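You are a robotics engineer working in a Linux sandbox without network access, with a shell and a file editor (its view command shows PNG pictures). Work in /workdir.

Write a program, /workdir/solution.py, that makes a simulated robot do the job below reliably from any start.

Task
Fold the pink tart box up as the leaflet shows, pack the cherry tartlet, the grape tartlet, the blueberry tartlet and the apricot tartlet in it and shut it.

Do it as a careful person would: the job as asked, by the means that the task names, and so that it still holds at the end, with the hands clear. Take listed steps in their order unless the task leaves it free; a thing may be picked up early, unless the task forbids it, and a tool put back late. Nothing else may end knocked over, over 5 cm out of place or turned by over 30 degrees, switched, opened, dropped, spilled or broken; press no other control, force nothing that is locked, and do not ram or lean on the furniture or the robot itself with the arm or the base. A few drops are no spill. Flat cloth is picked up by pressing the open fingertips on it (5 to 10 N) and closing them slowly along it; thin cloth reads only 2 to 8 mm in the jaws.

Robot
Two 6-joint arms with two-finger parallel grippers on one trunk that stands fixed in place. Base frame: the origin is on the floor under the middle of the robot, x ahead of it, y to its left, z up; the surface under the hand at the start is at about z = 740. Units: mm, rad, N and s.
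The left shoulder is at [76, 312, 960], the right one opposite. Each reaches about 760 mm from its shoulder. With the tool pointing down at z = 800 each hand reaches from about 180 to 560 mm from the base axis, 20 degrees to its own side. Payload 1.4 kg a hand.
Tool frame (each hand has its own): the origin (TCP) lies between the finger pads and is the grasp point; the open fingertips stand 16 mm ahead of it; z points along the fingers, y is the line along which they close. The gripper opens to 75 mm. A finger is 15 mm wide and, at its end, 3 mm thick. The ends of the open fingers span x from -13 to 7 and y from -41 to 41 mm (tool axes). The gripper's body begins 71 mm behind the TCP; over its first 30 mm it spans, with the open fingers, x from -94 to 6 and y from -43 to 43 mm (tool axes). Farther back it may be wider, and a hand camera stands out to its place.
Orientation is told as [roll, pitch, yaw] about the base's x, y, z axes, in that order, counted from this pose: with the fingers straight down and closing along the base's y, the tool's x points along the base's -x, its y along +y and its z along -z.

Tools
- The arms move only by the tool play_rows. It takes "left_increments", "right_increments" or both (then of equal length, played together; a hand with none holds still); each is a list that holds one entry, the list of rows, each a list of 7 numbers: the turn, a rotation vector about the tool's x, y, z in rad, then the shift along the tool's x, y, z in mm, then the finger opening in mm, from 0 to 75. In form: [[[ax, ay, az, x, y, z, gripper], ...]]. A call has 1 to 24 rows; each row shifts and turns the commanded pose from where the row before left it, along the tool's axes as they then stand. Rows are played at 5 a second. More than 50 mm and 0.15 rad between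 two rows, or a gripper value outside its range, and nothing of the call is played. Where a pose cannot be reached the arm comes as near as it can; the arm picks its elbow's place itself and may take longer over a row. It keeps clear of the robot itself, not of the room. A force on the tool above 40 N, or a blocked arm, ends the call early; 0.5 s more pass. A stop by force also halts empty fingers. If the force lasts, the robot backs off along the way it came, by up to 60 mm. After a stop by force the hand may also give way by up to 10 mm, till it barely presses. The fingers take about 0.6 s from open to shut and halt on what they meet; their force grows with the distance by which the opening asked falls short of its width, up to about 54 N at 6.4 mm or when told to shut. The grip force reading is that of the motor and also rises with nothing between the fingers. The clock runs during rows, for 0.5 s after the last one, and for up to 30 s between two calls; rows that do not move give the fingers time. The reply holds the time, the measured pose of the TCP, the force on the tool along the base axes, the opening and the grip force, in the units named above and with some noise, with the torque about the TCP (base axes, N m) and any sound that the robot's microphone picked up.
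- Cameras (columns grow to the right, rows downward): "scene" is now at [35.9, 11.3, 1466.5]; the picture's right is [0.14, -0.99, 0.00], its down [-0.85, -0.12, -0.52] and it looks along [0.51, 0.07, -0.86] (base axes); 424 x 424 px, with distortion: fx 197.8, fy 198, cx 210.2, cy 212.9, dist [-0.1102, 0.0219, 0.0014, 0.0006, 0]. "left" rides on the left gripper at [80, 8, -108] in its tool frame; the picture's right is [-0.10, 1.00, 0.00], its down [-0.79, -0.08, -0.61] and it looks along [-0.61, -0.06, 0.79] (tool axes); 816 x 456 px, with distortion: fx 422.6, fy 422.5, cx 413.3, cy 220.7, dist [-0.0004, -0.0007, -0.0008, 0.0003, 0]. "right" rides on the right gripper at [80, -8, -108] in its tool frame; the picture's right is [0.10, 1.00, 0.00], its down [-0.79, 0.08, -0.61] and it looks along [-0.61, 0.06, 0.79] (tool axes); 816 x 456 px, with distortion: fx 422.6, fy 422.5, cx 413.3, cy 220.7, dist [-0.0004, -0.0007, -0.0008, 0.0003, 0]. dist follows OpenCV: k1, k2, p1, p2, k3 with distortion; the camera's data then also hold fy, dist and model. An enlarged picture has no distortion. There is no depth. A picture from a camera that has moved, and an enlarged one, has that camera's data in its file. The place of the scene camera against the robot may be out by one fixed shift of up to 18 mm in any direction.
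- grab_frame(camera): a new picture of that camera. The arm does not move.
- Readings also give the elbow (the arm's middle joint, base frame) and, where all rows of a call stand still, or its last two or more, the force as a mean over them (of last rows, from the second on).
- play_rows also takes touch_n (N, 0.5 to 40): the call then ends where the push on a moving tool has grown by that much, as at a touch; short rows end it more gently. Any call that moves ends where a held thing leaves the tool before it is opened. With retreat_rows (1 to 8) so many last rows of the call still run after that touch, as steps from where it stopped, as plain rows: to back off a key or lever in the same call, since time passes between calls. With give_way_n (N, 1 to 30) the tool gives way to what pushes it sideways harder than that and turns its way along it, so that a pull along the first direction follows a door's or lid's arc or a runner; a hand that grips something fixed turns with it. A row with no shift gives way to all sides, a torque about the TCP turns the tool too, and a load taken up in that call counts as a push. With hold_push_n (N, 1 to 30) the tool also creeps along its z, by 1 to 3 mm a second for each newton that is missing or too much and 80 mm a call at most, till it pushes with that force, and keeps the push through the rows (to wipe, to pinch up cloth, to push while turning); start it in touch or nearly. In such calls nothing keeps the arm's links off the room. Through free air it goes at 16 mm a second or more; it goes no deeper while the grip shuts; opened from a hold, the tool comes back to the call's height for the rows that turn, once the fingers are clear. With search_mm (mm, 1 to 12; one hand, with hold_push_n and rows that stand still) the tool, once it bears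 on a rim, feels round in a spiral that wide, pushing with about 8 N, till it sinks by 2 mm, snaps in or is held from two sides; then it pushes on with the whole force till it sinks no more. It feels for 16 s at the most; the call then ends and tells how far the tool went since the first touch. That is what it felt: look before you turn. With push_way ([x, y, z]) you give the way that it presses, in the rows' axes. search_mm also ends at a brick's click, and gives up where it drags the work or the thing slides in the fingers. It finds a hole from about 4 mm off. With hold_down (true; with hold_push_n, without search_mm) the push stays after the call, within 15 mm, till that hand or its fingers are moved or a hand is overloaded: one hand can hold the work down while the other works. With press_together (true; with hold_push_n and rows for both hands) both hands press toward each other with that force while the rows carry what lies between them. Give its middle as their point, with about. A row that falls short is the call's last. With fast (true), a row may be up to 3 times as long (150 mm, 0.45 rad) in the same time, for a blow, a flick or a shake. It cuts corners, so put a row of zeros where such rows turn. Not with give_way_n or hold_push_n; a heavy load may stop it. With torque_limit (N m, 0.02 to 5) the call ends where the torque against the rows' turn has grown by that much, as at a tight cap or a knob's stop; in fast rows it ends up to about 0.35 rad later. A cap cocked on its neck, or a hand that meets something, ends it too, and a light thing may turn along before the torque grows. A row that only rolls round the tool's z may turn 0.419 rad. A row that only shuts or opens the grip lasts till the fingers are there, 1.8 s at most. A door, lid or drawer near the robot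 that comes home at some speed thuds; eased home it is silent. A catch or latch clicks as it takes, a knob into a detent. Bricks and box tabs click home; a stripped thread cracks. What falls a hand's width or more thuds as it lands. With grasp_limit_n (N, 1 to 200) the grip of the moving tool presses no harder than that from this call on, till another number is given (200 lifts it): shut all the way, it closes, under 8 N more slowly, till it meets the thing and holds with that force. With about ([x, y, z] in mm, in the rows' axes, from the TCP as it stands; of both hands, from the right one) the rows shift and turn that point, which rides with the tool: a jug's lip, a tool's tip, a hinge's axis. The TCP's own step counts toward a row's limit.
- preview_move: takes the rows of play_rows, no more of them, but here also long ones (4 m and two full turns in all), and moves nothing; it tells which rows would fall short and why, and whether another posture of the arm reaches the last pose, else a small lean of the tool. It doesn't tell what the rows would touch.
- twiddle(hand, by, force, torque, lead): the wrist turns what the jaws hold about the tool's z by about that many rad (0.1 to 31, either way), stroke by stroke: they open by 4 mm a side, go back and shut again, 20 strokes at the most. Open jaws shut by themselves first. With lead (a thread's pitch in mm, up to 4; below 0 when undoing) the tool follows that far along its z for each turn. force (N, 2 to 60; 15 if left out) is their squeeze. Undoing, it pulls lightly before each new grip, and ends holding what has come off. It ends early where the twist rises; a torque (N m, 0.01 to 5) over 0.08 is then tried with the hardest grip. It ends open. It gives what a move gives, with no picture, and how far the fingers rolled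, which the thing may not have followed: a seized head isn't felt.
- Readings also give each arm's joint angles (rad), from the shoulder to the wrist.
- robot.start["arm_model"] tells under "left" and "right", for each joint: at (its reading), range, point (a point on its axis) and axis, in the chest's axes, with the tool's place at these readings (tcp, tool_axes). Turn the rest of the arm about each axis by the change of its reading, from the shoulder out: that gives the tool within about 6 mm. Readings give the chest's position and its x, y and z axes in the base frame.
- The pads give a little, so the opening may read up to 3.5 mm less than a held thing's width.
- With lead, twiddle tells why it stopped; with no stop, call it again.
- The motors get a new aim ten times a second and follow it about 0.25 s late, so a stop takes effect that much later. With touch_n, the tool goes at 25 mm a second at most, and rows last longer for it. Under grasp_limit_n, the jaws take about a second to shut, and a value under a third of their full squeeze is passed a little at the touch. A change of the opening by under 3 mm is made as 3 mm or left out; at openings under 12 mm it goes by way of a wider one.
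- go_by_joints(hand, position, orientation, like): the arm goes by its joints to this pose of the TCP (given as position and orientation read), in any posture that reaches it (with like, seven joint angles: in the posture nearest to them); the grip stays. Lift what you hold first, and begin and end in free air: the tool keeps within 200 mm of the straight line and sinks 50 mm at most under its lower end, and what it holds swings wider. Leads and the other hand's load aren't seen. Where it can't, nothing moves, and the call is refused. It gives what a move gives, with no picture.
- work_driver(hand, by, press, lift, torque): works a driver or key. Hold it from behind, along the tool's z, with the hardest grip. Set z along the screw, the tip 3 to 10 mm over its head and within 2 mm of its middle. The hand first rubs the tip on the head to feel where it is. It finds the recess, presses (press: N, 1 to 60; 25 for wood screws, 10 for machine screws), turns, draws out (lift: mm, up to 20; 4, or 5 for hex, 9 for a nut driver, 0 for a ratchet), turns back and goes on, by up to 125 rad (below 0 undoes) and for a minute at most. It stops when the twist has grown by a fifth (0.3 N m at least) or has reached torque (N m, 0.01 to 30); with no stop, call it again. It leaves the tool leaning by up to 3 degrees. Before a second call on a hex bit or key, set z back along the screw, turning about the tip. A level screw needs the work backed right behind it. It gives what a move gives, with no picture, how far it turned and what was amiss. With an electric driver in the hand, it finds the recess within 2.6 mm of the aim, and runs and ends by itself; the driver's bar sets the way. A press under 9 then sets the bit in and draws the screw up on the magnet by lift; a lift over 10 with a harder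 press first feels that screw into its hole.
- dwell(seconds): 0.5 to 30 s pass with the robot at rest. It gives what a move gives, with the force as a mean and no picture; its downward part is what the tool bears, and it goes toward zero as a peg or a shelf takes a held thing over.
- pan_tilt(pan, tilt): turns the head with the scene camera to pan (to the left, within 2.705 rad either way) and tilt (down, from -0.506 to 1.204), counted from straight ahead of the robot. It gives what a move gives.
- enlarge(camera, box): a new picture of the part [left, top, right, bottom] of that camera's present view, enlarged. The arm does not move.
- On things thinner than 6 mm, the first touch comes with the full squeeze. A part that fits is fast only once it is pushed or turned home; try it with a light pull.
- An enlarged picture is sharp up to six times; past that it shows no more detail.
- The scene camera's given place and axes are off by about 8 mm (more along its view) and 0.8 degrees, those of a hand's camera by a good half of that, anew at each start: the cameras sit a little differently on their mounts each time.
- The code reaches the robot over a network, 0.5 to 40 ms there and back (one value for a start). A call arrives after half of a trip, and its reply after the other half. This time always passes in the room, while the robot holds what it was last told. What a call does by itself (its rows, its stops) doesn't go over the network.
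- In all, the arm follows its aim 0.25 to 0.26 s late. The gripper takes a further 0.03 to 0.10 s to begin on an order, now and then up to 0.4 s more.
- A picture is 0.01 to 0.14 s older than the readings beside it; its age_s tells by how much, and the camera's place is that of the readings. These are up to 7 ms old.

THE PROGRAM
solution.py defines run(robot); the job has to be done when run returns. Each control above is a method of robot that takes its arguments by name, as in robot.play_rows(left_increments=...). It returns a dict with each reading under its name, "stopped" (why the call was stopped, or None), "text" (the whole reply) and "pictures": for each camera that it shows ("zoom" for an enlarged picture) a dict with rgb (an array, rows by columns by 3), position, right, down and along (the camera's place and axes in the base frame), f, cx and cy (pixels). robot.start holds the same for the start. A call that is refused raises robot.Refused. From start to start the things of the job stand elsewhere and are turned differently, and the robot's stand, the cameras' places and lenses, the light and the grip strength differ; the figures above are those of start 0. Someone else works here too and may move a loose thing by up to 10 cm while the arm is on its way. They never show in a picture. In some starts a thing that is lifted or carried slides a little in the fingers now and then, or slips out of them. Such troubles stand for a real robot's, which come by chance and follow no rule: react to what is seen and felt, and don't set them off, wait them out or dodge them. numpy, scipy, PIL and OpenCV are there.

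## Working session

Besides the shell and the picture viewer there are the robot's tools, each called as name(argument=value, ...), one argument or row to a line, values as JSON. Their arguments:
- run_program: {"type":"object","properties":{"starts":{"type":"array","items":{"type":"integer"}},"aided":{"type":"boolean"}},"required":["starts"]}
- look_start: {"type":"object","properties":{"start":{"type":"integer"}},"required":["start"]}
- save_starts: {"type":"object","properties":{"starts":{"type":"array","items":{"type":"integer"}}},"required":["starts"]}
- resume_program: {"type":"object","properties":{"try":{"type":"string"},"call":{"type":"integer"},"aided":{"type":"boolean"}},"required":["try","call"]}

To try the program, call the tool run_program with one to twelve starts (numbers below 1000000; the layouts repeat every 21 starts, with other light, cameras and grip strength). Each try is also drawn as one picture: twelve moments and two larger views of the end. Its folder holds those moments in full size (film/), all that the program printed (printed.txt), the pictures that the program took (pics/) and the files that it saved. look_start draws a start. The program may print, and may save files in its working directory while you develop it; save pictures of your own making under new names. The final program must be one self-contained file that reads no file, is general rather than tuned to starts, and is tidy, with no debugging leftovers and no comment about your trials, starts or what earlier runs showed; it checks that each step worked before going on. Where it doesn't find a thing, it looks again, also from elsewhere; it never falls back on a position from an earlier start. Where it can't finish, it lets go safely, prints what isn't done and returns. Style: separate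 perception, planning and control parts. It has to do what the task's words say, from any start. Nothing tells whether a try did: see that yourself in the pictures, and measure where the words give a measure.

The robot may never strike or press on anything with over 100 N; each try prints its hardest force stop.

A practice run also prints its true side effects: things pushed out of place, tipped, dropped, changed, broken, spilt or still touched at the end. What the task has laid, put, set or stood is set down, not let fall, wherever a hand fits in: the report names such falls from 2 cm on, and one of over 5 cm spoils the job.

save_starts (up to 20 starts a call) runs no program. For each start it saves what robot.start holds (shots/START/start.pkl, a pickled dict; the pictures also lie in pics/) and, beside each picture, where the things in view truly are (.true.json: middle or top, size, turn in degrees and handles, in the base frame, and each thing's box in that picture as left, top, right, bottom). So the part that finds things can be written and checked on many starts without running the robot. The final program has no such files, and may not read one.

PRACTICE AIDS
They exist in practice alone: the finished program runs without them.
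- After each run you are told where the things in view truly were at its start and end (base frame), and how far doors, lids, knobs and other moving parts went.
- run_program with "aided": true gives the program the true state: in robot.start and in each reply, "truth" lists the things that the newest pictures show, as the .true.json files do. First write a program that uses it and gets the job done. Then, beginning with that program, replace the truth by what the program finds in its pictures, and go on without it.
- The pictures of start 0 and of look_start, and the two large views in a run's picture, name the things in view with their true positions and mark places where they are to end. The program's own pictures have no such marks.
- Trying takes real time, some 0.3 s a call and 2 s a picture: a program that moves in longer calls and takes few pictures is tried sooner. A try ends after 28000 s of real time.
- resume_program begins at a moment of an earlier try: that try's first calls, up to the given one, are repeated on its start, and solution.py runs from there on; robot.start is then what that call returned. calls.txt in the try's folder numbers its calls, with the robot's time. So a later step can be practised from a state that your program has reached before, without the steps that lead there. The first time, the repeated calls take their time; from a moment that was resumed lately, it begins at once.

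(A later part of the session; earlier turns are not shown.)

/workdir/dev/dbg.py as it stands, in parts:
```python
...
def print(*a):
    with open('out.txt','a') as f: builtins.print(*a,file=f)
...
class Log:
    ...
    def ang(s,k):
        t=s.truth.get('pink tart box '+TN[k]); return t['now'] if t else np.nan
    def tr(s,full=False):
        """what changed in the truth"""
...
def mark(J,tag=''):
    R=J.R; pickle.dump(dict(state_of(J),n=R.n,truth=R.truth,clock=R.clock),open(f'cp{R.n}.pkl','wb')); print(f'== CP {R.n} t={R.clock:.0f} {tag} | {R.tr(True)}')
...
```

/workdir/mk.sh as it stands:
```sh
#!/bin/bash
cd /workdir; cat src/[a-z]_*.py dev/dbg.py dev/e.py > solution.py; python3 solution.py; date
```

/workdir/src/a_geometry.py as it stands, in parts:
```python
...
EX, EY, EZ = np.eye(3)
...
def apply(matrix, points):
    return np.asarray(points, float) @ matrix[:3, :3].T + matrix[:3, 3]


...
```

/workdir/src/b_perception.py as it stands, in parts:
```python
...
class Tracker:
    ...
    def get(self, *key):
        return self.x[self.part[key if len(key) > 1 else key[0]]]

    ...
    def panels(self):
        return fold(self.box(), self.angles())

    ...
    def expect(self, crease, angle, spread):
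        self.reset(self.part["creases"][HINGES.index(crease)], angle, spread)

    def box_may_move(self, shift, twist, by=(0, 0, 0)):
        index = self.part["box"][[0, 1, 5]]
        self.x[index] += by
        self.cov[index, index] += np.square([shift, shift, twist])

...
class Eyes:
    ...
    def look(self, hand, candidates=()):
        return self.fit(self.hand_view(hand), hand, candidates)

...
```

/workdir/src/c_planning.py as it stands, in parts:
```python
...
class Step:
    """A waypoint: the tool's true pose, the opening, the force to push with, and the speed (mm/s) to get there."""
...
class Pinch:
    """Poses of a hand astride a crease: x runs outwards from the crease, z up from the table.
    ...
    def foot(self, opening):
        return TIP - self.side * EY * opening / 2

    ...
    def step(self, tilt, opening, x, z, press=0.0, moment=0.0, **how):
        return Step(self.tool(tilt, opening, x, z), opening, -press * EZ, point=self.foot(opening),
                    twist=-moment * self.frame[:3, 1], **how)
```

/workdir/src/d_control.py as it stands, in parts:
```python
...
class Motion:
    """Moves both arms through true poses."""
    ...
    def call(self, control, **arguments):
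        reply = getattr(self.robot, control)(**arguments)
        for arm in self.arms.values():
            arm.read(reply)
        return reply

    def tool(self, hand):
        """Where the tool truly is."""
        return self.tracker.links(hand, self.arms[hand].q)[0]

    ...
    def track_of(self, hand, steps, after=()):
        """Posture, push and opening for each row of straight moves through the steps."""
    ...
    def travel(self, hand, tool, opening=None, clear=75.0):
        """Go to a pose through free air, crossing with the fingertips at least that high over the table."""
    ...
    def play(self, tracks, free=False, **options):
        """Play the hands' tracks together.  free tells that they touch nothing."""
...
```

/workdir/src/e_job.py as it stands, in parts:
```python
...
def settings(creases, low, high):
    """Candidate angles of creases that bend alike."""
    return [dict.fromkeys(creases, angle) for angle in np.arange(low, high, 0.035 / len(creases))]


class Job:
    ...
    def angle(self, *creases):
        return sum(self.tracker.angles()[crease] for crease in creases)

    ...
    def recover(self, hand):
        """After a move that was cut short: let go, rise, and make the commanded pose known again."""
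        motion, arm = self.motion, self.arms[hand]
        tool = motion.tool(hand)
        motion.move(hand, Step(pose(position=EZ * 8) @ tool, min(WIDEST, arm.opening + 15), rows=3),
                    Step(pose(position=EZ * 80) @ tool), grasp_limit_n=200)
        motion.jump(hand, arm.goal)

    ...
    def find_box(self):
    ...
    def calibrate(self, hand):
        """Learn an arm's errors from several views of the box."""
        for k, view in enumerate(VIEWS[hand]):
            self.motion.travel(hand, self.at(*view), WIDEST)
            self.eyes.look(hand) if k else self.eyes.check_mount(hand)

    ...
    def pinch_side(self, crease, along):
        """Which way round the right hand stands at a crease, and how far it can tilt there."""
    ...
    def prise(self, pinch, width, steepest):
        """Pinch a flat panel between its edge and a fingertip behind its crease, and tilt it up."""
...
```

```bash
cd /workdir && cut -c1-150 runs/026_start6/out.txt | sed -n '8,75p'
```

```text
#17 slide_box r[-27 -152 5][-27 -226 6] e[3 -2 2] F[4 4 8] g75/0 | (392,-174,1)y-2 
#18 slide_box r[-22 -152 50][-23 -227 51] e[5 -0 5] F[-1 1 -2] g75/0 | (392,-175,2)y-2 
  look#21 h 0.93 355 err(4,-6,-1) 
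  look#22 h 0.90 258 err(4,-6,-1) 
#24 slide_box r[-7 -126 6][-7 -51 5] e[0 -4 3] F[4 3 7] g75/0 | (384,-192,1)y-3 
#25 slide_box r[0 -127 50][1 -52 49] e[8 -1 4] F[-0 0 -2] g75/0 | (384,-193,2)y-3 
  look#28 h 0.93 343 err(4,-6,-0) 
  look#29 h 0.91 261 err(4,-6,-0) 
== CP 29 t=42 slid | (384,-193,2)y-3 
  look#31 r 0.92 116 err(3,-6,-0) 
#32 prise r[74 4 3][143 5 0] e[5 5 0] F[-5 -0 16] g70/0 | 
#33 prise r[81 5 3][134 5 0] e[4 5 0] F[2 2 19] g53/16 | (389,-192,1)y-3 
#34 prise r[84 3 3] e[-18 3 -18] F[2 0 9] g0/15 | (388,-192,1)y-3 FS=8 
#35 prise r[85 3 67][155 3 96] e[13 3 10] F[-4 -1 1] g75/0 | (375,-195,2)y-1 
  look#37 r 0.89 110 err(4,-6,-1) FS=8/8 score19
#38 stroke r[61 0 3][135 0 6] e[1 0 -0] F[-0 -0 18] g75/0 | (375,-195,1)y-1 
#39 stroke r[58 2 2][93 2 44] e[-2 2 -2] F[-1 0 17] g54/0 | (373,-195,1)y-1 
#40 stroke r[71 3 61][144 3 72] e[8 3 2] F[-3 -2 0] g75/0 | (373,-195,2)y-1 
  look#42 r 0.95 120 err(4,-6,-1) FS=8/8 score20
#43 stroke r[60 -1 3][134 -1 6] e[-1 -1 -0] F[1 -0 20] g74/0 | (373,-195,1)y-1 
#44 stroke r[57 -0 2][93 0 46] e[-3 -0 -1] F[-2 0 19] g56/0 | 
#45 stroke r[73 1 62][147 1 72] e[10 1 3] F[-3 -1 2] g75/0 | 
  look#47 r 0.90 113 err(3,-6,-1) FS=9/8 score19
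#48 stroke r[61 1 3][136 1 6] e[1 1 0] F[2 0 18] g74/0 | 
#49 stroke r[58 -0 2][93 0 43] e[-2 -0 -2] F[-2 0 18] g53/0 | FS=9 
#50 stroke r[68 4 62][141 4 72] e[4 4 3] F[-4 -1 -0] g74/0 | (373,-195,2)y-1 
  look#52 r 0.90 114 err(4,-6,-1) FS=9/9 score18
#53 stroke r[60 1 3][134 0 6] e[-0 0 -0] F[-0 -1 18] g74/0 | (373,-195,1)y-1 
#54 stroke r[58 2 2][94 2 45] e[-2 2 -1] F[-2 -0 18] g56/0 | (371,-195,1)y-1 
#55 stroke r[70 3 58][144 2 68] e[7 2 -1] F[-3 0 0] g74/0 | (371,-195,2)y-1 
  look#57 r 0.92 116 err(3,-5,-1) FS=8/8 score20
#58 stroke r[60 2 3][134 2 6] e[-0 2 -0] F[3 1 19] g74/0 | (371,-195,1)y-1 
#59 stroke r[56 3 2][91 4 42] e[-3 4 -2] F[2 0 16] g54/0 | (371,-194,1)y-1 
#60 stroke r[70 3 59][144 4 69] e[7 3 -1] F[-4 -1 0] g74/0 | (371,-194,2)y-1 
  look#62 r 0.95 121 err(3,-7,-0) FS=10/9 score14
#63 stroke r[60 -0 3][134 -0 6] e[-0 -0 -0] F[-3 -2 19] g74/0 | (371,-194,1)y-1 
#64 stroke r[57 2 2][93 2 45] e[-2 2 -1] F[-0 -1 18] g56/0 | (369,-194,1)y0 
#65 stroke r[67 0 61][141 1 70] e[4 0 1] F[-4 -1 0] g74/0 | (368,-194,2)y0 
  look#67 r 0.91 108 err(4,-6,-1) FS=7/8 score16
#68 stroke r[60 -0 3][134 -0 5] e[-0 -0 -1] F[1 0 19] g74/0 | (368,-194,1)y0 
#69 stroke r[57 1 2][91 1 43] e[-3 1 -1] F[-0 -1 17] g54/0 | 
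#70 stroke r[73 6 63][145 6 75] e[9 6 4] F[-5 -2 1] g74/0 | (368,-194,2)y0 
  look#72 r 0.92 118 err(3,-6,-1) FS=9/9 score20
#73 stroke r[60 2 2][134 2 5] e[-0 2 -1] F[2 1 21] g73/0 | (368,-194,1)y0 
#74 stroke r[58 2 2][93 2 43] e[-2 2 -2] F[1 -0 15] g54/0 | (366,-194,1)y0 
#75 stroke r[71 5 61][145 5 72] e[8 5 2] F[-3 -1 0] g74/0 | (366,-194,2)y0 
FAILED the far side does not stay up
== CP 75 t=137 far side | (366,-194,2)y0 FS=8 
  look#78 r 0.86 92 err(2,-6,-1) 
#79 prise r[-73 -2 5][-143 -2 2] e[0 0 0] F[4 -2 13] g70/0 | 
near side: a move was cut short (row 11 (row 11: the arm would meet the robot's body; short by 6.0 mm and 0.017 rad))
#80 recover r[-58 -1 94][-132 -1 87] e[13 1 7] F[-0 1 -2] g75/0 | 
  look#83 r 0.91 96 err(3,-6,-1) NS=2/0 score16
#84 prise r[-71 -1 5][-141 -1 2] e[0 0 0] F[4 1 15] g70/0 | 
near side: a move was cut short (row 11 (row 11: the arm would meet the robot's body; short by 5.0 mm and 0.017 rad))
#85 recover r[-59 1 91][-133 2 84] e[10 3 4] F[0 2 -2] g75/0 | 
  look#88 r 0.90 95 err(3,-6,-1) NS=2/0 score12
#89 prise r[-73 -2 5][-142 -2 3] e[0 0 0] F[4 -1 15] g69/0 | 
near side: a move was cut short (row 11 (row 11: the arm would meet the robot's body; short by 4.0 mm and 0.017 rad))
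#90 recover r[-59 -0 94][-133 0 87] e[11 2 6] F[0 1 -1] g75/0 | 
  look#93 r 0.87 92 err(3,-7,-1) NS=2/0 score16
#94 prise r[-71 -1 6][-140 -1 2] e[0 0 0] F[4 -3 18] g70/0 | 
near side: a move was cut short (row 11 (row 11: the arm would meet the robot's body; short by 8.0 mm and 0.035 rad))
#95 recover r[-57 1 93][-131 2 86] e[12 2 5] F[0 1 -2] g75/0 | 
  look#98 r 0.93 97 err(3,-6,-1) NS=2/0 score19
#99 prise r[-70 -1 6][-140 -1 3] e[0 0 0] F[4 -1 15] g69/0 | 
near side: a move was cut short (row 11 (row 11: the arm would meet the robot's body; short by 5.0 mm and 0.017 rad))
#100 recover r[-55 -1 93][-130 -1 86] e[13 0 5] F[-0 1 -2] g75/0 | 
```

```bash
cd /workdir && cut -c1-130 runs/019_start7/out.txt | sed -n '6,40p'; sed -n '/^def /,$p' runs/020_start7/solution.py | tail -22 | cut -c1-200; cut -c1-130 runs/020_start7/out.txt | tail -42
```

```text
  look#13 right 0.73 77 | est(360.0,-191.0) y0.0 
== far side 20 18 14 -1 [0.29 0.75]
  look#16 right 0.88 114 | est(360.0,-191.0) y0.0 
#17 near A[-12.7  -0.   14.7] B[57.2  0.  11.3] F[0. 1. 2.] g70.0/0.1 | box(360,-191,742) y0 t0 
#18 down A[-11.5   1.4   4.2] B[58.   1.1  0.4] F[-5. -1. 18.] g69.6/0.0 | box(360,-191,742) y0 t0 
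#19 shut A[-0.7  1.3  3.6] B[51.3  0.8  1. ] F[-0.  1. 17.] g52.1/15.5 | box(363,-191,741) y0 t0 
#20 up A[-1.9  0.8  4.2] B[46.8  0.5 19.4] F[ 3. -1. 17.] g51.1/10.3 | box(363,-191,741) y0 t0 FS=22.5 
#21 off A[-10.1   2.9  90.3] B[ 63.7   3.2 103. ] F[ 0.  1. -2.] g74.9/0.1 | box(362,-191,742) y0 t0 FS=3.9 
  look#22 right 0.91 99 | est(361.8,-190.6) y0.1 FS=4
       box(362,-191,742) y0 t0 FS=3.9 
== far side 20 26 12 -1 [0.29 0.74]
  look#24 right 0.89 110 | est(361.4,-190.7) y-0.0 FS=4
#25 near A[-13.   -1.2  13.5] B[56.8 -1.   9.5] F[-1. -0.  2.] g70.0/0.1 | box(362,-191,742) y0 t0 FS=3.9 
#26 down A[-11.3   2.1   3.8] B[57.9  1.8 -0.1] F[-8. -2. 20.] g69.3/0.3 | box(362,-191,742) y0 t0 FS=3.9 
#27 shut A[-1.6  2.3  3.2] B[51.8  2.1  0.5] F[-2.  0. 18.] g53.5/7.6 | box(365,-191,741) y0 t0 FS=3.9 
#28 up A[-0.9  1.1  3.9] B[34.9  1.  20.5] F[ 2.  0. 14.] g39.5/0.1 | box(363,-191,741) y0 t0 FS=5.5 
#29 off A[-10.1   0.9  91.8] B[ 62.4   1.  110.5] F[-5. -1.  1.] g74.9/0.0 | box(365,-191,742) y0 t0 FS=5.5 
  look#30 right 0.92 94 | est(364.9,-190.7) y-0.2 FS=5
       box(365,-191,742) y0 t0 FS=5.5 
== far side 20 36 10 -1 [0.29 0.73]
  look#32 right 0.94 118 | est(364.2,-190.5) y-0.3 FS=5
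#33 near A[-14.3  -0.6  12.6] B[55.6 -0.2  8.4] F[-0. -1.  3.] g70.0/0.0 | box(365,-191,742) y0 t0 FS=5.5 
#34 down A[-10.    1.6   3.6] B[59.5  1.4 -0.1] F[-7. -1. 21.] g69.6/0.1 | box(365,-191,742) y0 t0 FS=5.5 
#35 shut A[0.2 2.2 3.2] B[51.5  2.1  0.5] F[-3. -1. 16.] g51.4/6.4 | box(368,-190,741) y0 t0 FS=5.6 
#36 up A[ 1.1 -0.3  3.7] B[23.5 -0.3 18.6] F[ 4.  1. 12.] g26.9/0.0 | box(367,-190,741) y0 t0 FS=3.5 
#37 off A[-5.1  3.  95.3] B[ 64.9   2.7 120.9] F[-5. -2.  1.] g74.5/0.1 | box(363,-192,741) y0 t0 FS=3.9 
  look#38 right 0.92 85 | est(364.0,-191.0) y0.2 FS=4
       box(363,-192,741) y0 t0 FS=3.9 
== far side 20 45 10 -1 [0.3  0.66]
  look#40 right 0.93 117 | est(362.7,-190.9) y0.1 FS=4
#41 near A[-14.   -0.7  12.4] B[55.5 -0.3  8.3] F[ 0. -1.  2.] g69.6/0.0 | box(363,-192,741) y0 t0 FS=3.9 
#42 down A[-10.7   2.3   4.1] B[58.1  1.6  0.2] F[-7. -2. 20.] g68.9/0.0 | box(363,-192,741) y0 t0 FS=3.9 
#43 shut A[1.1 2.3 3.6] B[50.7  1.8  1.1] F[ 0. -0. 16.] g49.7/7.4 | box(366,-191,741) y0 t0 FS=5.1 
#44 up A[-2.4 -1.5  1.7] B[18.8 -0.9 21.5] F[-2.  1. 21.] g29.0/0.0 | box(364,-191,742) y0 t0 FS=11.2 
#45 off A[-2.3  2.4 95.9] B[ 65.7   1.7 127.3] F[-4. -2.  0.] g74.9/0.0 | box(362,-192,741) y1 t0 FS=10.8 
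def run(robot):
    def tr(r): print(r['clock'],[(t['name'][14:],t.get('now')) for t in r['truth'] if 'left side' in t['name'] or 'left front' in t['name']],r['right_opening'])
    print(list(robot.start))
    tr(robot.start)
    r=robot.play_rows(right_increments=[[[0,0,0,0,0,0,20]]*3]); tr(r)
    r=robot.play_rows(right_increments=[[[0,0,0,0,0,0,50]]*3]); tr(r)
    r=robot.play_rows(right_increments=[[[0,0,0,0,0,0,75]]*3]); tr(r)
    r=robot.play_rows(right_increments=[[[0,0,0,0,0,-20,75]]*5]); tr(r)
    for s in (1,3,10,30): tr(robot.dwell(seconds=s))cut: runs/020_start7/out.txt: No such file or directory
```

```bash
cd /workdir && cat > dev/e.py <<'E'
def test(J,name,along,W,N,G,H,top):
    M=J.motion; a=J.arms['right']; R=J.R; h='right'
    side,steep=J.pinch_side(name,along); top=min(top,steep)
    M.travel(h,Pinch(J.tracker.panels(),name,along,side).tool(0,75,-22,78),75); J.eyes.look(h)
    p=Pinch(J.tracker.panels(),name,along,side); out=p.frame[:3,0]
    print('==',name,'N,G,H',N,G,H,'top',round(np.degrees(top)))
    def S(tilt,w,x,grip,H,share=1,rows=1): return Step(p.tool(tilt,w,x,3.5),grip,-N*EZ-H*out,rows=rows,point=p.foot(w*(2*share-1)),speed=300)
    def go(tag,*steps,**k):
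        Motion.play(M,{h:M.track_of(h,steps)},**k) if steps else M.call('dwell',seconds=1)
        w=a.opening; Hi=np.linalg.inv(p.frame)@M.tool(h); A,B=apply(Hi,p.foot(w)),apply(Hi,p.foot(-w))
        print(f' {tag} A({A[0]:.0f},{A[2]:.0f}) B({B[0]:.0f},{B[2]:.1f}) ph{np.degrees(np.arctan2(B[2]-A[2],B[0]-A[0])):.0f} g{w:.1f}/{R.last["right_grip_force"]:.0f}',R.tr())
        return w,A[0]
    x=W+5-75
    go('dn',p.step(-.05,75,x,14,speed=60),p.step(-.06,75,x,2,speed=20),S(-.06,75,x,75,0,.8,3))
    w,x=go('sh',S(-.06,70,x,30,H,.8,2),S(-.06,70,x,30,H,.8,2),grasp_limit_n=G)
    for t in (0.02,0.15,0.35,0.52,top):
        w,_=go(f't{np.degrees(t):.0f}',S(t,w-2,x,30,H,1,2))
    for k in range(3): w,_=go('w',S(top,w,x,30,H*(2-k)/3,1,3))
    go('open',S(top,w+10,x,min(75,w+20),0,1,2),S(top/2,75,x,75,0,1,3),p.step(top/2,75,x,6,rows=2),p.step(top/2,75,x+3,16),p.step(0,75,x+3,70),grasp_limit_n=200)
    J.tracker.box_may_move(6,.04); J.tracker.expect(name,np.radians(R.ang(name)),.05); J.eyes.look(h)
def exp(J,n):
    J.find_box(); J.calibrate('right'); mark(J,'cal')
    k=int(J.R.truth['cherry tartlet']['centre'][0])
    N,G,H={357:(17,11,7),483:(17,15,7)}.get(k,(17,11,4))
    for name,along,W in (('far wing',-230,41.3),('flap',0,41.5),('far side',0,48.8),('near wing',-230,41.3)):
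        try: test(J,name,along,W,N,G,H,0.7)
        except Failed as e: print('FAILED',e); J.recover('right'); J.tracker.box_may_move(6,.04); J.tracker.expect(name,np.radians(J.R.ang(name)),.05)
E
./mk.sh
```

```text
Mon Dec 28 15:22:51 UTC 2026
```

run_program(
  starts=[3,10],
  aided=true,
)

```text
start 3: the program ran to its end; ended at 100 s after 71 calls; force stops 0; side effects: none; picture: runs/027_start3/film.png
truly, at the start (base frame, mm): pink tart box middle [410.0, -191.0, 742.0], turned 180.0 degrees; cherry tartlet middle [357.0, 312.0, 762.0], turned -152.0 degrees; pink tart box inside top [410.0, -193.0, 743.0], turned 180.0 degrees; grape tartlet middle [281.0, 271.0, 762.0], turned -129.0 degrees; blueberry tartlet middle [405.0, 224.0, 762.0], turned -106.0 degrees; apricot tartlet middle [329.0, 183.0, 762.0], turned -83.0 degrees; pink tart box right front ear middle [304.0, -79.0, 741.0], turned to 0.0 degrees (shut 90.0, open 0.0); pink tart box front wall middle [410.0, -80.0, 741.0], turned to 0.0 degrees (shut 90.0, open 0.0); pastry board middle [343.0, 248.0, 746.0], turned -152.0 degrees; pink tart box wall top middle [410.0, -52.0, 741.0], turned to -0.0 degrees (shut 90.0, open 0.0); pink tart box right side middle [304.0, -191.0, 742.0], turned to -0.0 degrees (shut 90.0, open 0.0); pink tart box inner wall middle [410.0, -25.0, 741.0], turned to -0.0 degrees (shut 90.0, open 0.0); pink tart box left front ear middle [516.0, -79.0, 741.0], turned to 0.0 degrees (shut 90.0, open 0.0); pink tart box right back ear middle [304.0, -302.0, 742.0], turned to -0.0 degrees (shut 90.0, open 0.0); pink tart box left side middle [516.0, -192.0, 742.0], turned to -0.0 degrees (shut 90.0, open 0.0); pink tart box back wall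 middle [410.0, -303.0, 742.0], turned to -0.0 degrees (shut 90.0, open 0.0)
truly, at the end (base frame, mm): pink tart box middle [346.0, -174.0, 742.0], turned -179.0 degrees; cherry tartlet middle [357.0, 312.0, 762.0], turned -152.0 degrees; pink tart box inside top [346.0, -176.0, 743.0], turned -179.0 degrees; grape tartlet middle [281.0, 271.0, 762.0], turned -129.0 degrees; blueberry tartlet middle [405.0, 224.0, 762.0], turned -106.0 degrees; apricot tartlet middle [329.0, 183.0, 762.0], turned -83.0 degrees; pink tart box right lid wing middle [256.0, -397.0, 742.0], turned to 0.1 degrees (shut 90.0, open 0.0); pink tart box lid middle [352.0, -391.0, 741.0], turned to 0.0 degrees (shut 90.0, open 0.0); pink tart box lid flap middle [354.0, -492.0, 748.0], turned to 18.3 degrees (shut 90.0, open 0.0); pink tart box right back ear middle [243.0, -287.0, 742.0], turned to 0.0 degrees (shut 90.0, open 0.0); pink tart box back wall middle [349.0, -285.0, 742.0], turned to -0.1 degrees (shut 90.0, open 0.0); pink tart box left lid wing middle [448.0, -392.0, 742.0], turned to 0.6 degrees (shut 90.0, open 0.0); pink tart box left back ear middle [455.0, -282.0, 742.0], turned to 0.1 degrees (shut 90.0, open 0.0); pink tart box right side middle [240.0, -177.0, 742.0], turned to 0.0 degrees (shut 90.0, open 0.0); pink tart box left side middle [452.0, -171.0, 742.0], turned to 0.0 degrees (shut 90.0, open 0.0); pastry board middle [343.0, 248.0, 746.0], turned -152.0 degrees
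truly, parts that move: pink tart box right front ear turns from 90 (shut) to 0 (open) degrees: 0 at the start, 0 to 0 on the way, 0 at the end; pink tart box front wall turns from 90 (shut) to 0 (open) degrees: 0 at the start, 0 to 0.1 on the way, 0.1 at the end; pink tart box wall top turns from 90 (shut) to 0 (open) degrees: -0 at the start, -0 to -0 on the way, -0 at the end; pink tart box right side turns from 90 (shut) to 0 (open) degrees: -0 at the start, -0 to -0 on the way, 0 at the end; pink tart box inner wall turns from 90 (shut) to 0 (open) degrees: -0 at the start, -0 to -0 on the way, -0 at the end; pink tart box left front ear turns from 90 (shut) to 0 (open) degrees: 0 at the start, 0 to 0.1 on the way, 0.1 at the end; pink tart box right back ear turns from 90 (shut) to 0 (open) degrees: -0 at the start, -0 to -0 on the way, 0 at the end; pink tart box left side turns from 90 (shut) to 0 (open) degrees: -0 at the start, -0 to 1.3 on the way, 0 at the end

start 10: the program ran to its end; ended at 103 s after 71 calls; force stops 0; side effects: none; picture: runs/027_start10/film.png
truly, at the start (base frame, mm): pink tart box middle [410.0, -191.0, 742.0], turned 180.0 degrees; cherry tartlet middle [483.0, 240.0, 762.0], turned -174.0 degrees; pink tart box inside top [410.0, -193.0, 743.0], turned 180.0 degrees; grape tartlet middle [397.0, 231.0, 762.0], turned -151.0 degrees; blueberry tartlet middle [493.0, 140.0, 762.0], turned -128.0 degrees; apricot tartlet middle [407.0, 131.0, 762.0], turned -105.0 degrees; pink tart box right front ear middle [304.0, -79.0, 741.0], turned to 0.0 degrees (shut 90.0, open 0.0); pink tart box right side middle [304.0, -191.0, 742.0], turned to -0.0 degrees (shut 90.0, open 0.0); pink tart box front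 wall middle [410.0, -80.0, 741.0], turned to 0.0 degrees (shut 90.0, open 0.0); pink tart box wall top middle [410.0, -52.0, 741.0], turned to -0.0 degrees (shut 90.0, open 0.0); pink tart box inner wall middle [410.0, -25.0, 741.0], turned to -0.0 degrees (shut 90.0, open 0.0); pink tart box right back ear middle [304.0, -302.0, 742.0], turned to -0.0 degrees (shut 90.0, open 0.0); pink tart box back wall middle [410.0, -303.0, 742.0], turned to -0.0 degrees (shut 90.0, open 0.0); pink tart box left front ear middle [516.0, -79.0, 741.0], turned to 0.0 degrees (shut 90.0, open 0.0); pink tart box left side middle [516.0, -192.0, 742.0], turned to -0.0 degrees (shut 90.0, open 0.0); pink tart box left back ear middle [516.0, -302.0, 742.0], turned to -0.0 degrees (shut 90.0, open 0.0)
truly, at the end (base frame, mm): pink tart box middle [409.0, -181.0, 742.0], turned -179.0 degrees; cherry tartlet middle [483.0, 240.0, 762.0], turned -174.0 degrees; pink tart box inside top [409.0, -183.0, 743.0], turned -179.0 degrees; grape tartlet middle [397.0, 231.0, 762.0], turned -151.0 degrees; blueberry tartlet middle [493.0, 140.0, 762.0], turned -128.0 degrees; apricot tartlet middle [407.0, 131.0, 762.0], turned -105.0 degrees; pink tart box right lid wing middle [318.0, -404.0, 742.0], turned to 1.1 degrees (shut 90.0, open 0.0); pink tart box right back ear middle [305.0, -294.0, 742.0], turned to 0.1 degrees (shut 90.0, open 0.0); pink tart box lid middle [414.0, -398.0, 741.0], turned to 0.0 degrees (shut 90.0, open 0.0); pink tart box back wall middle [411.0, -292.0, 742.0], turned to -0.0 degrees (shut 90.0, open 0.0); pink tart box lid flap middle [416.0, -499.0, 746.0], turned to 11.6 degrees (shut 90.0, open 0.0); pink tart box right side middle [303.0, -183.0,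 742.0], turned to 0.0 degrees (shut 90.0, open 0.0); pink tart box left lid wing middle [510.0, -399.0, 742.0], turned to 0.1 degrees (shut 90.0, open 0.0); pink tart box left back ear middle [517.0, -289.0, 742.0], turned to 0.0 degrees (shut 90.0, open 0.0); pink tart box left side middle [515.0, -178.0, 742.0], turned to 0.3 degrees (shut 90.0, open 0.0); pink tart box right front ear middle [300.0, -71.0, 742.0], turned to 0.0 degrees (shut 90.0, open 0.0)
truly, parts that move: pink tart box right front ear turns from 90 (shut) to 0 (open) degrees: 0 at the start, 0 to 0 on the way, 0 at the end; pink tart box right side turns from 90 (shut) to 0 (open) degrees: -0 at the start, -0 to -0 on the way, 0 at the end; pink tart box front wall turns from 90 (shut) to 0 (open) degrees: 0 at the start, 0 to 0.1 on the way, 0.1 at the end; pink tart box wall top turns from 90 (shut) to 0 (open) degrees: -0 at the start, -0 to -0 on the way, 0 at the end; pink tart box inner wall turns from 90 (shut) to 0 (open) degrees: -0 at the start, -0 to -0 on the way, 0 at the end; pink tart box right back ear turns from 90 (shut) to 0 (open) degrees: -0 at the start, -0 to 0.1 on the way, 0.1 at the end; pink tart box back wall turns from 90 (shut) to 0 (open) degrees: -0 at the start, -0.1 to -0 on the way, -0 at the end; pink tart box left front ear turns from 90 (shut) to 0 (open) degrees: 0 at the start, 0 to 0 on the way, 0 at the end
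```

```bash
cd /workdir && for s in 3 10; do sed -n '/CP/,$p' runs/027_start$s/out.txt | cut -c1-120 | grep -v look; done
```

```text
== CP 15 t=19 cal | (410,-191,2)y0 
== far wing N,G,H 17 11 7 top 40
 dn A(-24,4) B(50,0.6) ph-3 g74.6/0 
 sh A(-26,3) B(35,-1.0) ph-3 g61.0/10 (409,-192,2)y0 
 t1 A(-42,3) B(15,0.7) ph-2 g56.9/8 (392,-190,2)y-1 
 t9 A(-50,3) B(-17,4.0) ph2 g32.6/0 (384,-189,2)y-1 
 t20 A(-52,1) B(-25,8.7) ph15 g28.8/0 
 t30 A(-53,1) B(-27,12.8) ph25 g28.6/0 
 t40 A(-55,-4) B(-32,12.2) ph35 g28.3/0 
 w A(-52,-2) B(-29,14.3) ph35 g28.6/0 
 w A(-51,-2) B(-28,15.1) ph35 g28.8/0 
 w A(-50,-1) B(-26,15.9) ph35 g28.8/0 
 open A(-10,72) B(65,75.6) ph3 g74.9/0 (385,-189,2)y-1 
== flap N,G,H 17 11 7 top 40
 dn A(-27,5) B(48,1.4) ph-3 g74.6/0 
 sh A(-24,4) B(41,1.6) ph-3 g64.6/10 (385,-190,2)y-1 
 t1 A(-29,4) B(33,4.1) ph-0 g61.9/13 (386,-182,2)y-1 flap=4 
 t9 A(-34,5) B(27,11.1) ph6 g61.0/8 (385,-177,2)y-1 flap=13 
 t20 A(-36,4) B(21,21.8) ph17 g59.0/8 (385,-176,2)y-1 flap=30 
 t30 A(-32,4) B(13,28.0) ph27 g51.1/6 (385,-173,2)y-1 flap=41 
 t40 A(-29,3) B(-0,26.0) ph38 g37.0/0 (385,-170,2)y-1 flap=18 
 w A(-29,3) B(-7,20.8) ph39 g28.1/0 
 w A(-28,3) B(-7,21.3) ph40 g28.1/0 
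 w A(-27,4) B(-6,21.8) ph40 g28.3/0 
 open A(-14,73) B(61,74.9) ph2 g74.9/0 
== far side N,G,H 17 11 7 top 40
 dn A(-16,4) B(58,0.1) ph-3 g74.6/0 
 sh A(-16,3) B(43,-0.4) ph-3 g59.0/7 (383,-170,1)y-1 
 t1 A(-30,3) B(21,0.9) ph-2 g51.1/16 (362,-172,1)y0 FS=1 
 t9 A(-42,2) B(-4,3.5) ph3 g37.4/0 (346,-175,2)y1 FS=0 
 t20 A(-47,1) B(-18,8.0) ph13 g30.5/0 (342,-175,2)y1 
 t30 A(-48,0) B(-20,12.3) ph24 g30.2/0 
 t40 A(-49,-4) B(-25,12.6) ph34 g30.0/0 
 w A(-47,-2) B(-22,14.7) ph35 g30.2/0 
 w A(-45,-1) B(-20,16.3) ph35 g30.2/0 
 w A(-43,1) B(-18,18.5) ph36 g30.5/0 (342,-176,2)y2 
 open A(-1,74) B(74,77.1) ph3 g74.6/0 (345,-174,1)y1 
== near wing N,G,H 17 11 7 top 40
 dn A(-23,7) B(52,4.2) ph-2 g74.4/0 (345,-174,2)y1 
 sh A(-15,4) B(44,3.9) ph-0 g59.5/8 (346,-174,2)y1 
 t1 A(-14,4) B(21,4.2) ph0 g35.5/6 
 t9 A(-14,4) B(15,8.7) ph9 g29.8/0 
 t20 A(-15,4) B(12,14.3) ph20 g29.3/0 
 t30 A(-16,4) B(10,18.6) ph30 g29.3/0 
 t40 A(-16,4) B(6,22.9) ph40 g29.0/0 
 w A(-16,5) B(6,23.6) ph40 g29.3/0 
 w A(-16,5) B(7,23.5) ph40 g29.3/0 
 w A(-15,5) B(8,24.1) ph40 g29.5/0 
 open A(-13,73) B(61,72.3) ph-1 g74.6/0 
END 71 99.8 (346,-174,2)y1 flap=18 
== CP 15 t=18 cal | (410,-191,2)y0 
== far wing N,G,H 17 15 7 top 40
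 dn A(-28,5) B(47,1.1) ph-3 g74.7/0 
 sh A(-23,4) B(38,1.1) ph-3 g61.4/15 (411,-192,2)y0 
 t1 A(-29,4) B(31,4.0) ph0 g60.1/14 (404,-192,2)y0 FW=5 
 t9 A(-34,4) B(1,6.8) ph5 g35.0/0 (398,-191,2)y0 FW=0 
 t20 A(-39,3) B(-10,11.0) ph16 g29.8/0 
 t30 A(-40,2) B(-13,15.1) ph27 g29.4/0 
 t40 A(-42,-2) B(-18,15.5) ph36 g29.4/0 
 w A(-38,2) B(-15,19.6) ph37 g29.4/0 
 w A(-36,3) B(-13,21.6) ph38 g29.8/0 
 w A(-35,4) B(-12,22.5) ph38 g29.8/0 
 open A(-9,74) B(66,77.8) ph3 g75.0/0 
== flap N,G,H 17 15 7 top 40
 dn A(-28,5) B(47,1.2) ph-3 g74.4/0 
 sh A(-25,4) B(40,1.3) ph-3 g65.7/11 (398,-192,2)y0 
 t1 A(-29,4) B(36,5.0) ph1 g64.8/14 (399,-187,2)y-1 flap=5 
 t9 A(-32,4) B(31,11.7) ph7 g63.9/9 (399,-184,2)y0 flap=15 
 t20 A(-27,5) B(20,20.5) ph18 g49.9/0 (399,-178,2)y0 flap=12 
 t30 A(-28,5) B(-2,17.9) ph27 g29.8/0 (399,-177,2)y0 
 t40 A(-29,4) B(-7,22.3) ph39 g29.1/0 
 w A(-28,4) B(-6,23.3) ph40 g29.4/0 
 w A(-28,5) B(-6,23.8) ph40 g29.4/0 
 w A(-28,5) B(-5,24.2) ph40 g29.8/0 
 open A(-16,72) B(58,74.2) ph1 g74.7/0 
== far side N,G,H 17 15 7 top 40
 dn A(-16,3) B(58,0.0) ph-2 g74.1/0 
 sh A(-17,4) B(45,0.2) ph-3 g62.0/14 (399,-177,1)y0 
 t1 A(-25,3) B(33,2.8) ph-0 g58.3/14 (387,-177,1)y0 FS=3 
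 t9 A(-33,3) B(-0,5.4) ph4 g32.5/0 (377,-177,1)y1 FS=0 
 t20 A(-36,2) B(-8,9.8) ph16 g28.8/0 
 t30 A(-36,1) B(-11,13.9) ph26 g28.5/0 
 t40 A(-38,-3) B(-15,13.8) ph36 g28.2/0 
 w A(-36,-1) B(-13,15.8) ph36 g28.5/0 
 w A(-34,0) B(-11,17.3) ph37 g28.5/0 (377,-178,1)y1 
 w A(-32,3) B(-9,20.6) ph37 g28.8/0 (378,-178,1)y1 
 open A(-3,73) B(72,76.4) ph3 g74.7/0 (378,-178,2)y1 
== near wing N,G,H 17 15 7 top 39
 dn A(-24,6) B(50,2.0) ph-3 g74.4/0 
 sh A(-24,5) B(41,1.7) ph-3 g64.8/12 (380,-178,2)y1 
 t1 A(-40,5) B(22,2.9) ph-2 g62.0/14 (397,-179,2)y1 NW=1 
 t9 A(-53,5) B(-22,5.3) ph0 g30.4/0 (410,-181,2)y2 
 t20 A(-53,4) B(-25,11.2) ph14 g29.4/0 
 t30 A(-54,4) B(-27,15.7) ph24 g29.4/0 
 t39 A(-53,4) B(-29,19.3) ph32 g29.1/0 
 w A(-53,4) B(-28,20.2) ph33 g29.4/0 
 w A(-53,4) B(-28,20.2) ph33 g29.4/0 
 w A(-52,5) B(-26,20.7) ph33 g29.8/0 
 open A(-24,74) B(51,73.3) ph-1 g74.7/0 (409,-181,2)y1 
END 71 102.5 (409,-181,2)y1 flap=12 NW=1 
```

```bash
cd /workdir && cat > dev/e.py <<'E'
def test(J,name,along,W,N,G,top):
    M=J.motion; a=J.arms['right']; R=J.R; h='right'
    side,steep=J.pinch_side(name,along); top=min(top,steep)
    M.travel(h,Pinch(J.tracker.panels(),name,along,side).tool(0,75,-22,78),75); J.tracker.box_may_move(6,.04); J.eyes.look(h,settings([name],-.05,2.1))
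    p=Pinch(J.tracker.panels(),name,along,side); rest=J.angle(name)
    if rest>1.0: return True
    if rest<0.1:
        play=M.play; M.play=lambda *a,**k: Motion.play(M,*a,**k)
        try: J.prise(p,W,steep)
        finally: M.play=play
        print('prise',name,R.tr()); return
    print('==',name,'N,G',N,G,'top',round(np.degrees(top)),'rest',round(np.degrees(rest)))
    def S(tilt,w,x,grip,share=1,rows=1,mom=0): return Step(p.tool(tilt,w,x,3.5),grip,-N*EZ,rows=rows,point=p.foot(w*(2*share-1)),speed=300,twist=-mom*p.frame[:3,1])
    def go(tag,*steps,**k):
        Motion.play(M,{h:M.track_of(h,steps)},**k)
        w=a.opening; Hi=np.linalg.inv(p.frame)@M.tool(h); A,B=apply(Hi,p.foot(w)),apply(Hi,p.foot(-w))
        print(f' {tag} A({A[0]:.0f},{A[2]:.0f}) B({B[0]:.0f},{B[2]:.1f}) ph{np.degrees(np.arctan2(B[2]-A[2],B[0]-A[0])):.0f} g{w:.1f}/{R.last["right_grip_force"]:.0f}',R.tr())
        return w,A[0]
    x=W*np.cos(rest)+4-75
    go('dn',p.step(-.04,75,x+4,18,speed=60),p.step(-.04,75,x+3,9,speed=30),p.step(-.04,75,x,3,speed=20),S(-.04,75,x,75,.92,3))
    w,x=go('sh',S(-.04,71,x,30,.92,3),grasp_limit_n=G)
    foot=w-W*np.cos(rest)
    def wide(t): return foot*np.cos(t)+np.sqrt(W*W-(foot*np.sin(t))**2)
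    lead=np.arcsin((W*np.sin(rest))/w)
    w,x=go('tilt',*[S(t,wide(t+lead),x,30,mom=.4*t) for t in np.linspace(0.02,top,6)])
    w0=w
    for k in range(4):
        w,_=go(f'c{w0-6*k-6:.0f}',S(top,w0-6*k-6,x,w0-6*k-6,1,2,.28),grasp_limit_n=200)
    go('open',S(top,w+10,x,min(75,w+20),1,2),S(top/2,75,x,75,1,3),p.step(top/2,75,x,6,rows=2),p.step(top/2,75,x+3,16),p.step(0,75,x+3,70),grasp_limit_n=200)
def exp(J,n):
    J.find_box(); J.calibrate('right'); mark(J,'cal')
    k=int(J.R.truth['cherry tartlet']['centre'][0])
    N,G={357:(18,12),483:(18,15)}.get(k,(17,11))
    for name,along,W in (('far wing',-230,41.3),('flap',0,41.5),('far side',0,48.8)):
      for i in range(4):
        try:
            if test(J,name,along,W,N,G,0.7): break
        except Failed as e: print('FAILED',e); J.recover('right')
E
./mk.sh
```

```text
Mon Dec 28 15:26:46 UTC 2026
```

run_program(
  starts=[3,10],
  aided=true,
)

```text
start 3: the program ran to its end; ended at 113 s after 71 calls; force stops 0; side effects: none; picture: runs/028_start3/film.png
truly, at the start (base frame, mm): pink tart box middle [410.0, -191.0, 742.0], turned 180.0 degrees; cherry tartlet middle [357.0, 312.0, 762.0], turned -152.0 degrees; pink tart box inside top [410.0, -193.0, 743.0], turned 180.0 degrees; grape tartlet middle [281.0, 271.0, 762.0], turned -129.0 degrees; blueberry tartlet middle [405.0, 224.0, 762.0], turned -106.0 degrees; apricot tartlet middle [329.0, 183.0, 762.0], turned -83.0 degrees; pink tart box right front ear middle [304.0, -79.0, 741.0], turned to 0.0 degrees (shut 90.0, open 0.0); pink tart box front wall middle [410.0, -80.0, 741.0], turned to 0.0 degrees (shut 90.0, open 0.0); pastry board middle [343.0, 248.0, 746.0], turned -152.0 degrees; pink tart box wall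 top middle [410.0, -52.0, 741.0], turned to -0.0 degrees (shut 90.0, open 0.0); pink tart box right side middle [304.0, -191.0, 742.0], turned to -0.0 degrees (shut 90.0, open 0.0); pink tart box inner wall middle [410.0, -25.0, 741.0], turned to -0.0 degrees (shut 90.0, open 0.0); pink tart box left front ear middle [516.0, -79.0, 741.0], turned to 0.0 degrees (shut 90.0, open 0.0); pink tart box right back ear middle [304.0, -302.0, 742.0], turned to -0.0 degrees (shut 90.0, open 0.0); pink tart box left side middle [516.0, -192.0, 742.0], turned to -0.0 degrees (shut 90.0, open 0.0); pink tart box back wall middle [410.0, -303.0, 742.0], turned to -0.0 degrees (shut 90.0, open 0.0)
truly, at the end (base frame, mm): pink tart box middle [364.0, -183.0, 742.0], turned 177.0 degrees; cherry tartlet middle [357.0, 312.0, 762.0], turned -152.0 degrees; pink tart box inside top [364.0, -185.0, 743.0], turned 177.0 degrees; grape tartlet middle [281.0, 271.0, 762.0], turned -129.0 degrees; blueberry tartlet middle [405.0, 224.0, 762.0], turned -106.0 degrees; apricot tartlet middle [329.0, 183.0, 762.0], turned -83.0 degrees; pink tart box left side middle [465.0, -188.0, 756.0], turned to 36.7 degrees (shut 90.0, open 0.0); pink tart box left back ear middle [459.0, -299.0, 756.0], turned to 0.0 degrees (shut 90.0, open 0.0); pink tart box left front ear middle [471.0, -76.0, 756.0], turned to 0.1 degrees (shut 90.0, open 0.0); pink tart box front wall middle [369.0, -72.0, 742.0], turned to 0.4 degrees (shut 90.0, open 0.0); pink tart box back wall middle [358.0, -294.0, 742.0], turned to 0.0 degrees (shut 90.0, open 0.0); pink tart box wall top middle [371.0, -44.0, 742.0], turned to -0.0 degrees (shut 90.0, open 0.0); pink tart box inner wall middle [372.0, -16.0, 742.0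], turned to -0.0 degrees (shut 90.0, open 0.0); box leaflet middle [683.0, -280.0, 873.0], turned -88.0 degrees; pink tart box left lid wing middle [444.0, -408.0, 754.0], turned to 39.3 degrees (shut 90.0, open 0.0); pink tart box right side middle [258.0, -177.0, 742.0], turned to 0.0 degrees (shut 90.0, open 0.0)
truly, parts that move: pink tart box right front ear turns from 90 (shut) to 0 (open) degrees: 0 at the start, 0 to 0.1 on the way, 0.1 at the end; pink tart box front wall turns from 90 (shut) to 0 (open) degrees: 0 at the start, 0 to 0.4 on the way, 0.4 at the end; pink tart box wall top turns from 90 (shut) to 0 (open) degrees: -0 at the start, -0 to -0 on the way, -0 at the end; pink tart box right side turns from 90 (shut) to 0 (open) degrees: -0 at the start, -0 to -0 on the way, 0 at the end; pink tart box inner wall turns from 90 (shut) to 0 (open) degrees: -0 at the start, -0 to -0 on the way, -0 at the end; pink tart box left front ear turns from 90 (shut) to 0 (open) degrees: 0 at the start, 0 to 0.1 on the way, 0.1 at the end; pink tart box right back ear turns from 90 (shut) to 0 (open) degrees: -0 at the start, -0 to 0.1 on the way, 0.1 at the end; pink tart box left side turns from 90 (shut) to 0 (open) degrees: -0 at the start, -0 to 79.9 on the way, 36.7 at the end

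start 10: the program ran to its end; ended at 136 s after 83 calls; force stops 1, the hardest at 40 N; side effects: none; picture: runs/028_start10/film.png
truly, at the start (base frame, mm): pink tart box middle [410.0, -191.0, 742.0], turned 180.0 degrees; cherry tartlet middle [483.0, 240.0, 762.0], turned -174.0 degrees; pink tart box inside top [410.0, -193.0, 743.0], turned 180.0 degrees; grape tartlet middle [397.0, 231.0, 762.0], turned -151.0 degrees; blueberry tartlet middle [493.0, 140.0, 762.0], turned -128.0 degrees; apricot tartlet middle [407.0, 131.0, 762.0], turned -105.0 degrees; pink tart box right front ear middle [304.0, -79.0, 741.0], turned to 0.0 degrees (shut 90.0, open 0.0); pink tart box right side middle [304.0, -191.0, 742.0], turned to -0.0 degrees (shut 90.0, open 0.0); pink tart box front wall middle [410.0, -80.0, 741.0], turned to 0.0 degrees (shut 90.0, open 0.0); pink tart box wall top middle [410.0, -52.0, 741.0], turned to -0.0 degrees (shut 90.0, open 0.0); pink tart box inner wall middle [410.0, -25.0, 741.0], turned to -0.0 degrees (shut 90.0, open 0.0); pink tart box right back ear middle [304.0, -302.0, 742.0], turned to -0.0 degrees (shut 90.0, open 0.0); pink tart box back wall middle [410.0, -303.0, 742.0], turned to -0.0 degrees (shut 90.0, open 0.0); pink tart box left front ear middle [516.0, -79.0, 741.0], turned to 0.0 degrees (shut 90.0, open 0.0); pink tart box left side middle [516.0, -192.0, 742.0], turned to -0.0 degrees (shut 90.0, open 0.0); pink tart box left back ear middle [516.0, -302.0, 742.0], turned to -0.0 degrees (shut 90.0, open 0.0)
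truly, at the end (base frame, mm): pink tart box middle [392.0, -186.0, 742.0], turned 177.0 degrees; cherry tartlet middle [483.0, 240.0, 762.0], turned -174.0 degrees; pink tart box inside top [392.0, -187.0, 743.0], turned 177.0 degrees; grape tartlet middle [397.0, 231.0, 762.0], turned -151.0 degrees; blueberry tartlet middle [493.0, 140.0, 762.0], turned -128.0 degrees; apricot tartlet middle [407.0, 131.0, 762.0], turned -105.0 degrees; pink tart box left side middle [483.0, -190.0, 764.0], turned to 67.5 degrees (shut 90.0, open 0.0); pink tart box left front ear middle [489.0, -78.0, 764.0], turned to 0.0 degrees (shut 90.0, open 0.0); pink tart box left back ear middle [478.0, -301.0, 764.0], turned to 0.1 degrees (shut 90.0, open 0.0); pink tart box front wall middle [398.0, -75.0, 742.0], turned to 0.2 degrees (shut 90.0, open 0.0); pink tart box back wall middle [387.0, -297.0, 742.0], turned to -0.0 degrees (shut 90.0, open 0.0); pink tart box wall top middle [399.0, -47.0, 742.0], turned to -0.0 degrees (shut 90.0, open 0.0); box leaflet middle [682.0, -285.0, 873.0], turned -87.0 degrees; pink tart box inner wall middle [401.0, -19.0, 742.0], turned to -0.0 degrees (shut 90.0, open 0.0); pink tart box right side middle [286.0, -180.0, 742.0], turned to 0.0 degrees (shut 90.0, open 0.0); pink tart box left lid wing middle [461.0, -410.0, 760.0], turned to 82.9 degrees (shut 90.0, open 0.0)
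truly, parts that move: pink tart box right front ear turns from 90 (shut) to 0 (open) degrees: 0 at the start, 0 to 0.1 on the way, 0.1 at the end; pink tart box right side turns from 90 (shut) to 0 (open) degrees: -0 at the start, -0 to -0 on the way, 0 at the end; pink tart box front wall turns from 90 (shut) to 0 (open) degrees: 0 at the start, 0 to 0.4 on the way, 0.2 at the end; pink tart box wall top turns from 90 (shut) to 0 (open) degrees: -0 at the start, -0 to -0 on the way, -0 at the end; pink tart box inner wall turns from 90 (shut) to 0 (open) degrees: -0 at the start, -0 to -0 on the way, -0 at the end; pink tart box right back ear turns from 90 (shut) to 0 (open) degrees: -0 at the start, -0 to 0.1 on the way, 0.1 at the end; pink tart box back wall turns from 90 (shut) to 0 (open) degrees: -0 at the start, -0.1 to 0.1 on the way, -0 at the end; pink tart box left front ear turns from 90 (shut) to 0 (open) degrees: 0 at the start, 0 to 0 on the way, 0 at the end
```

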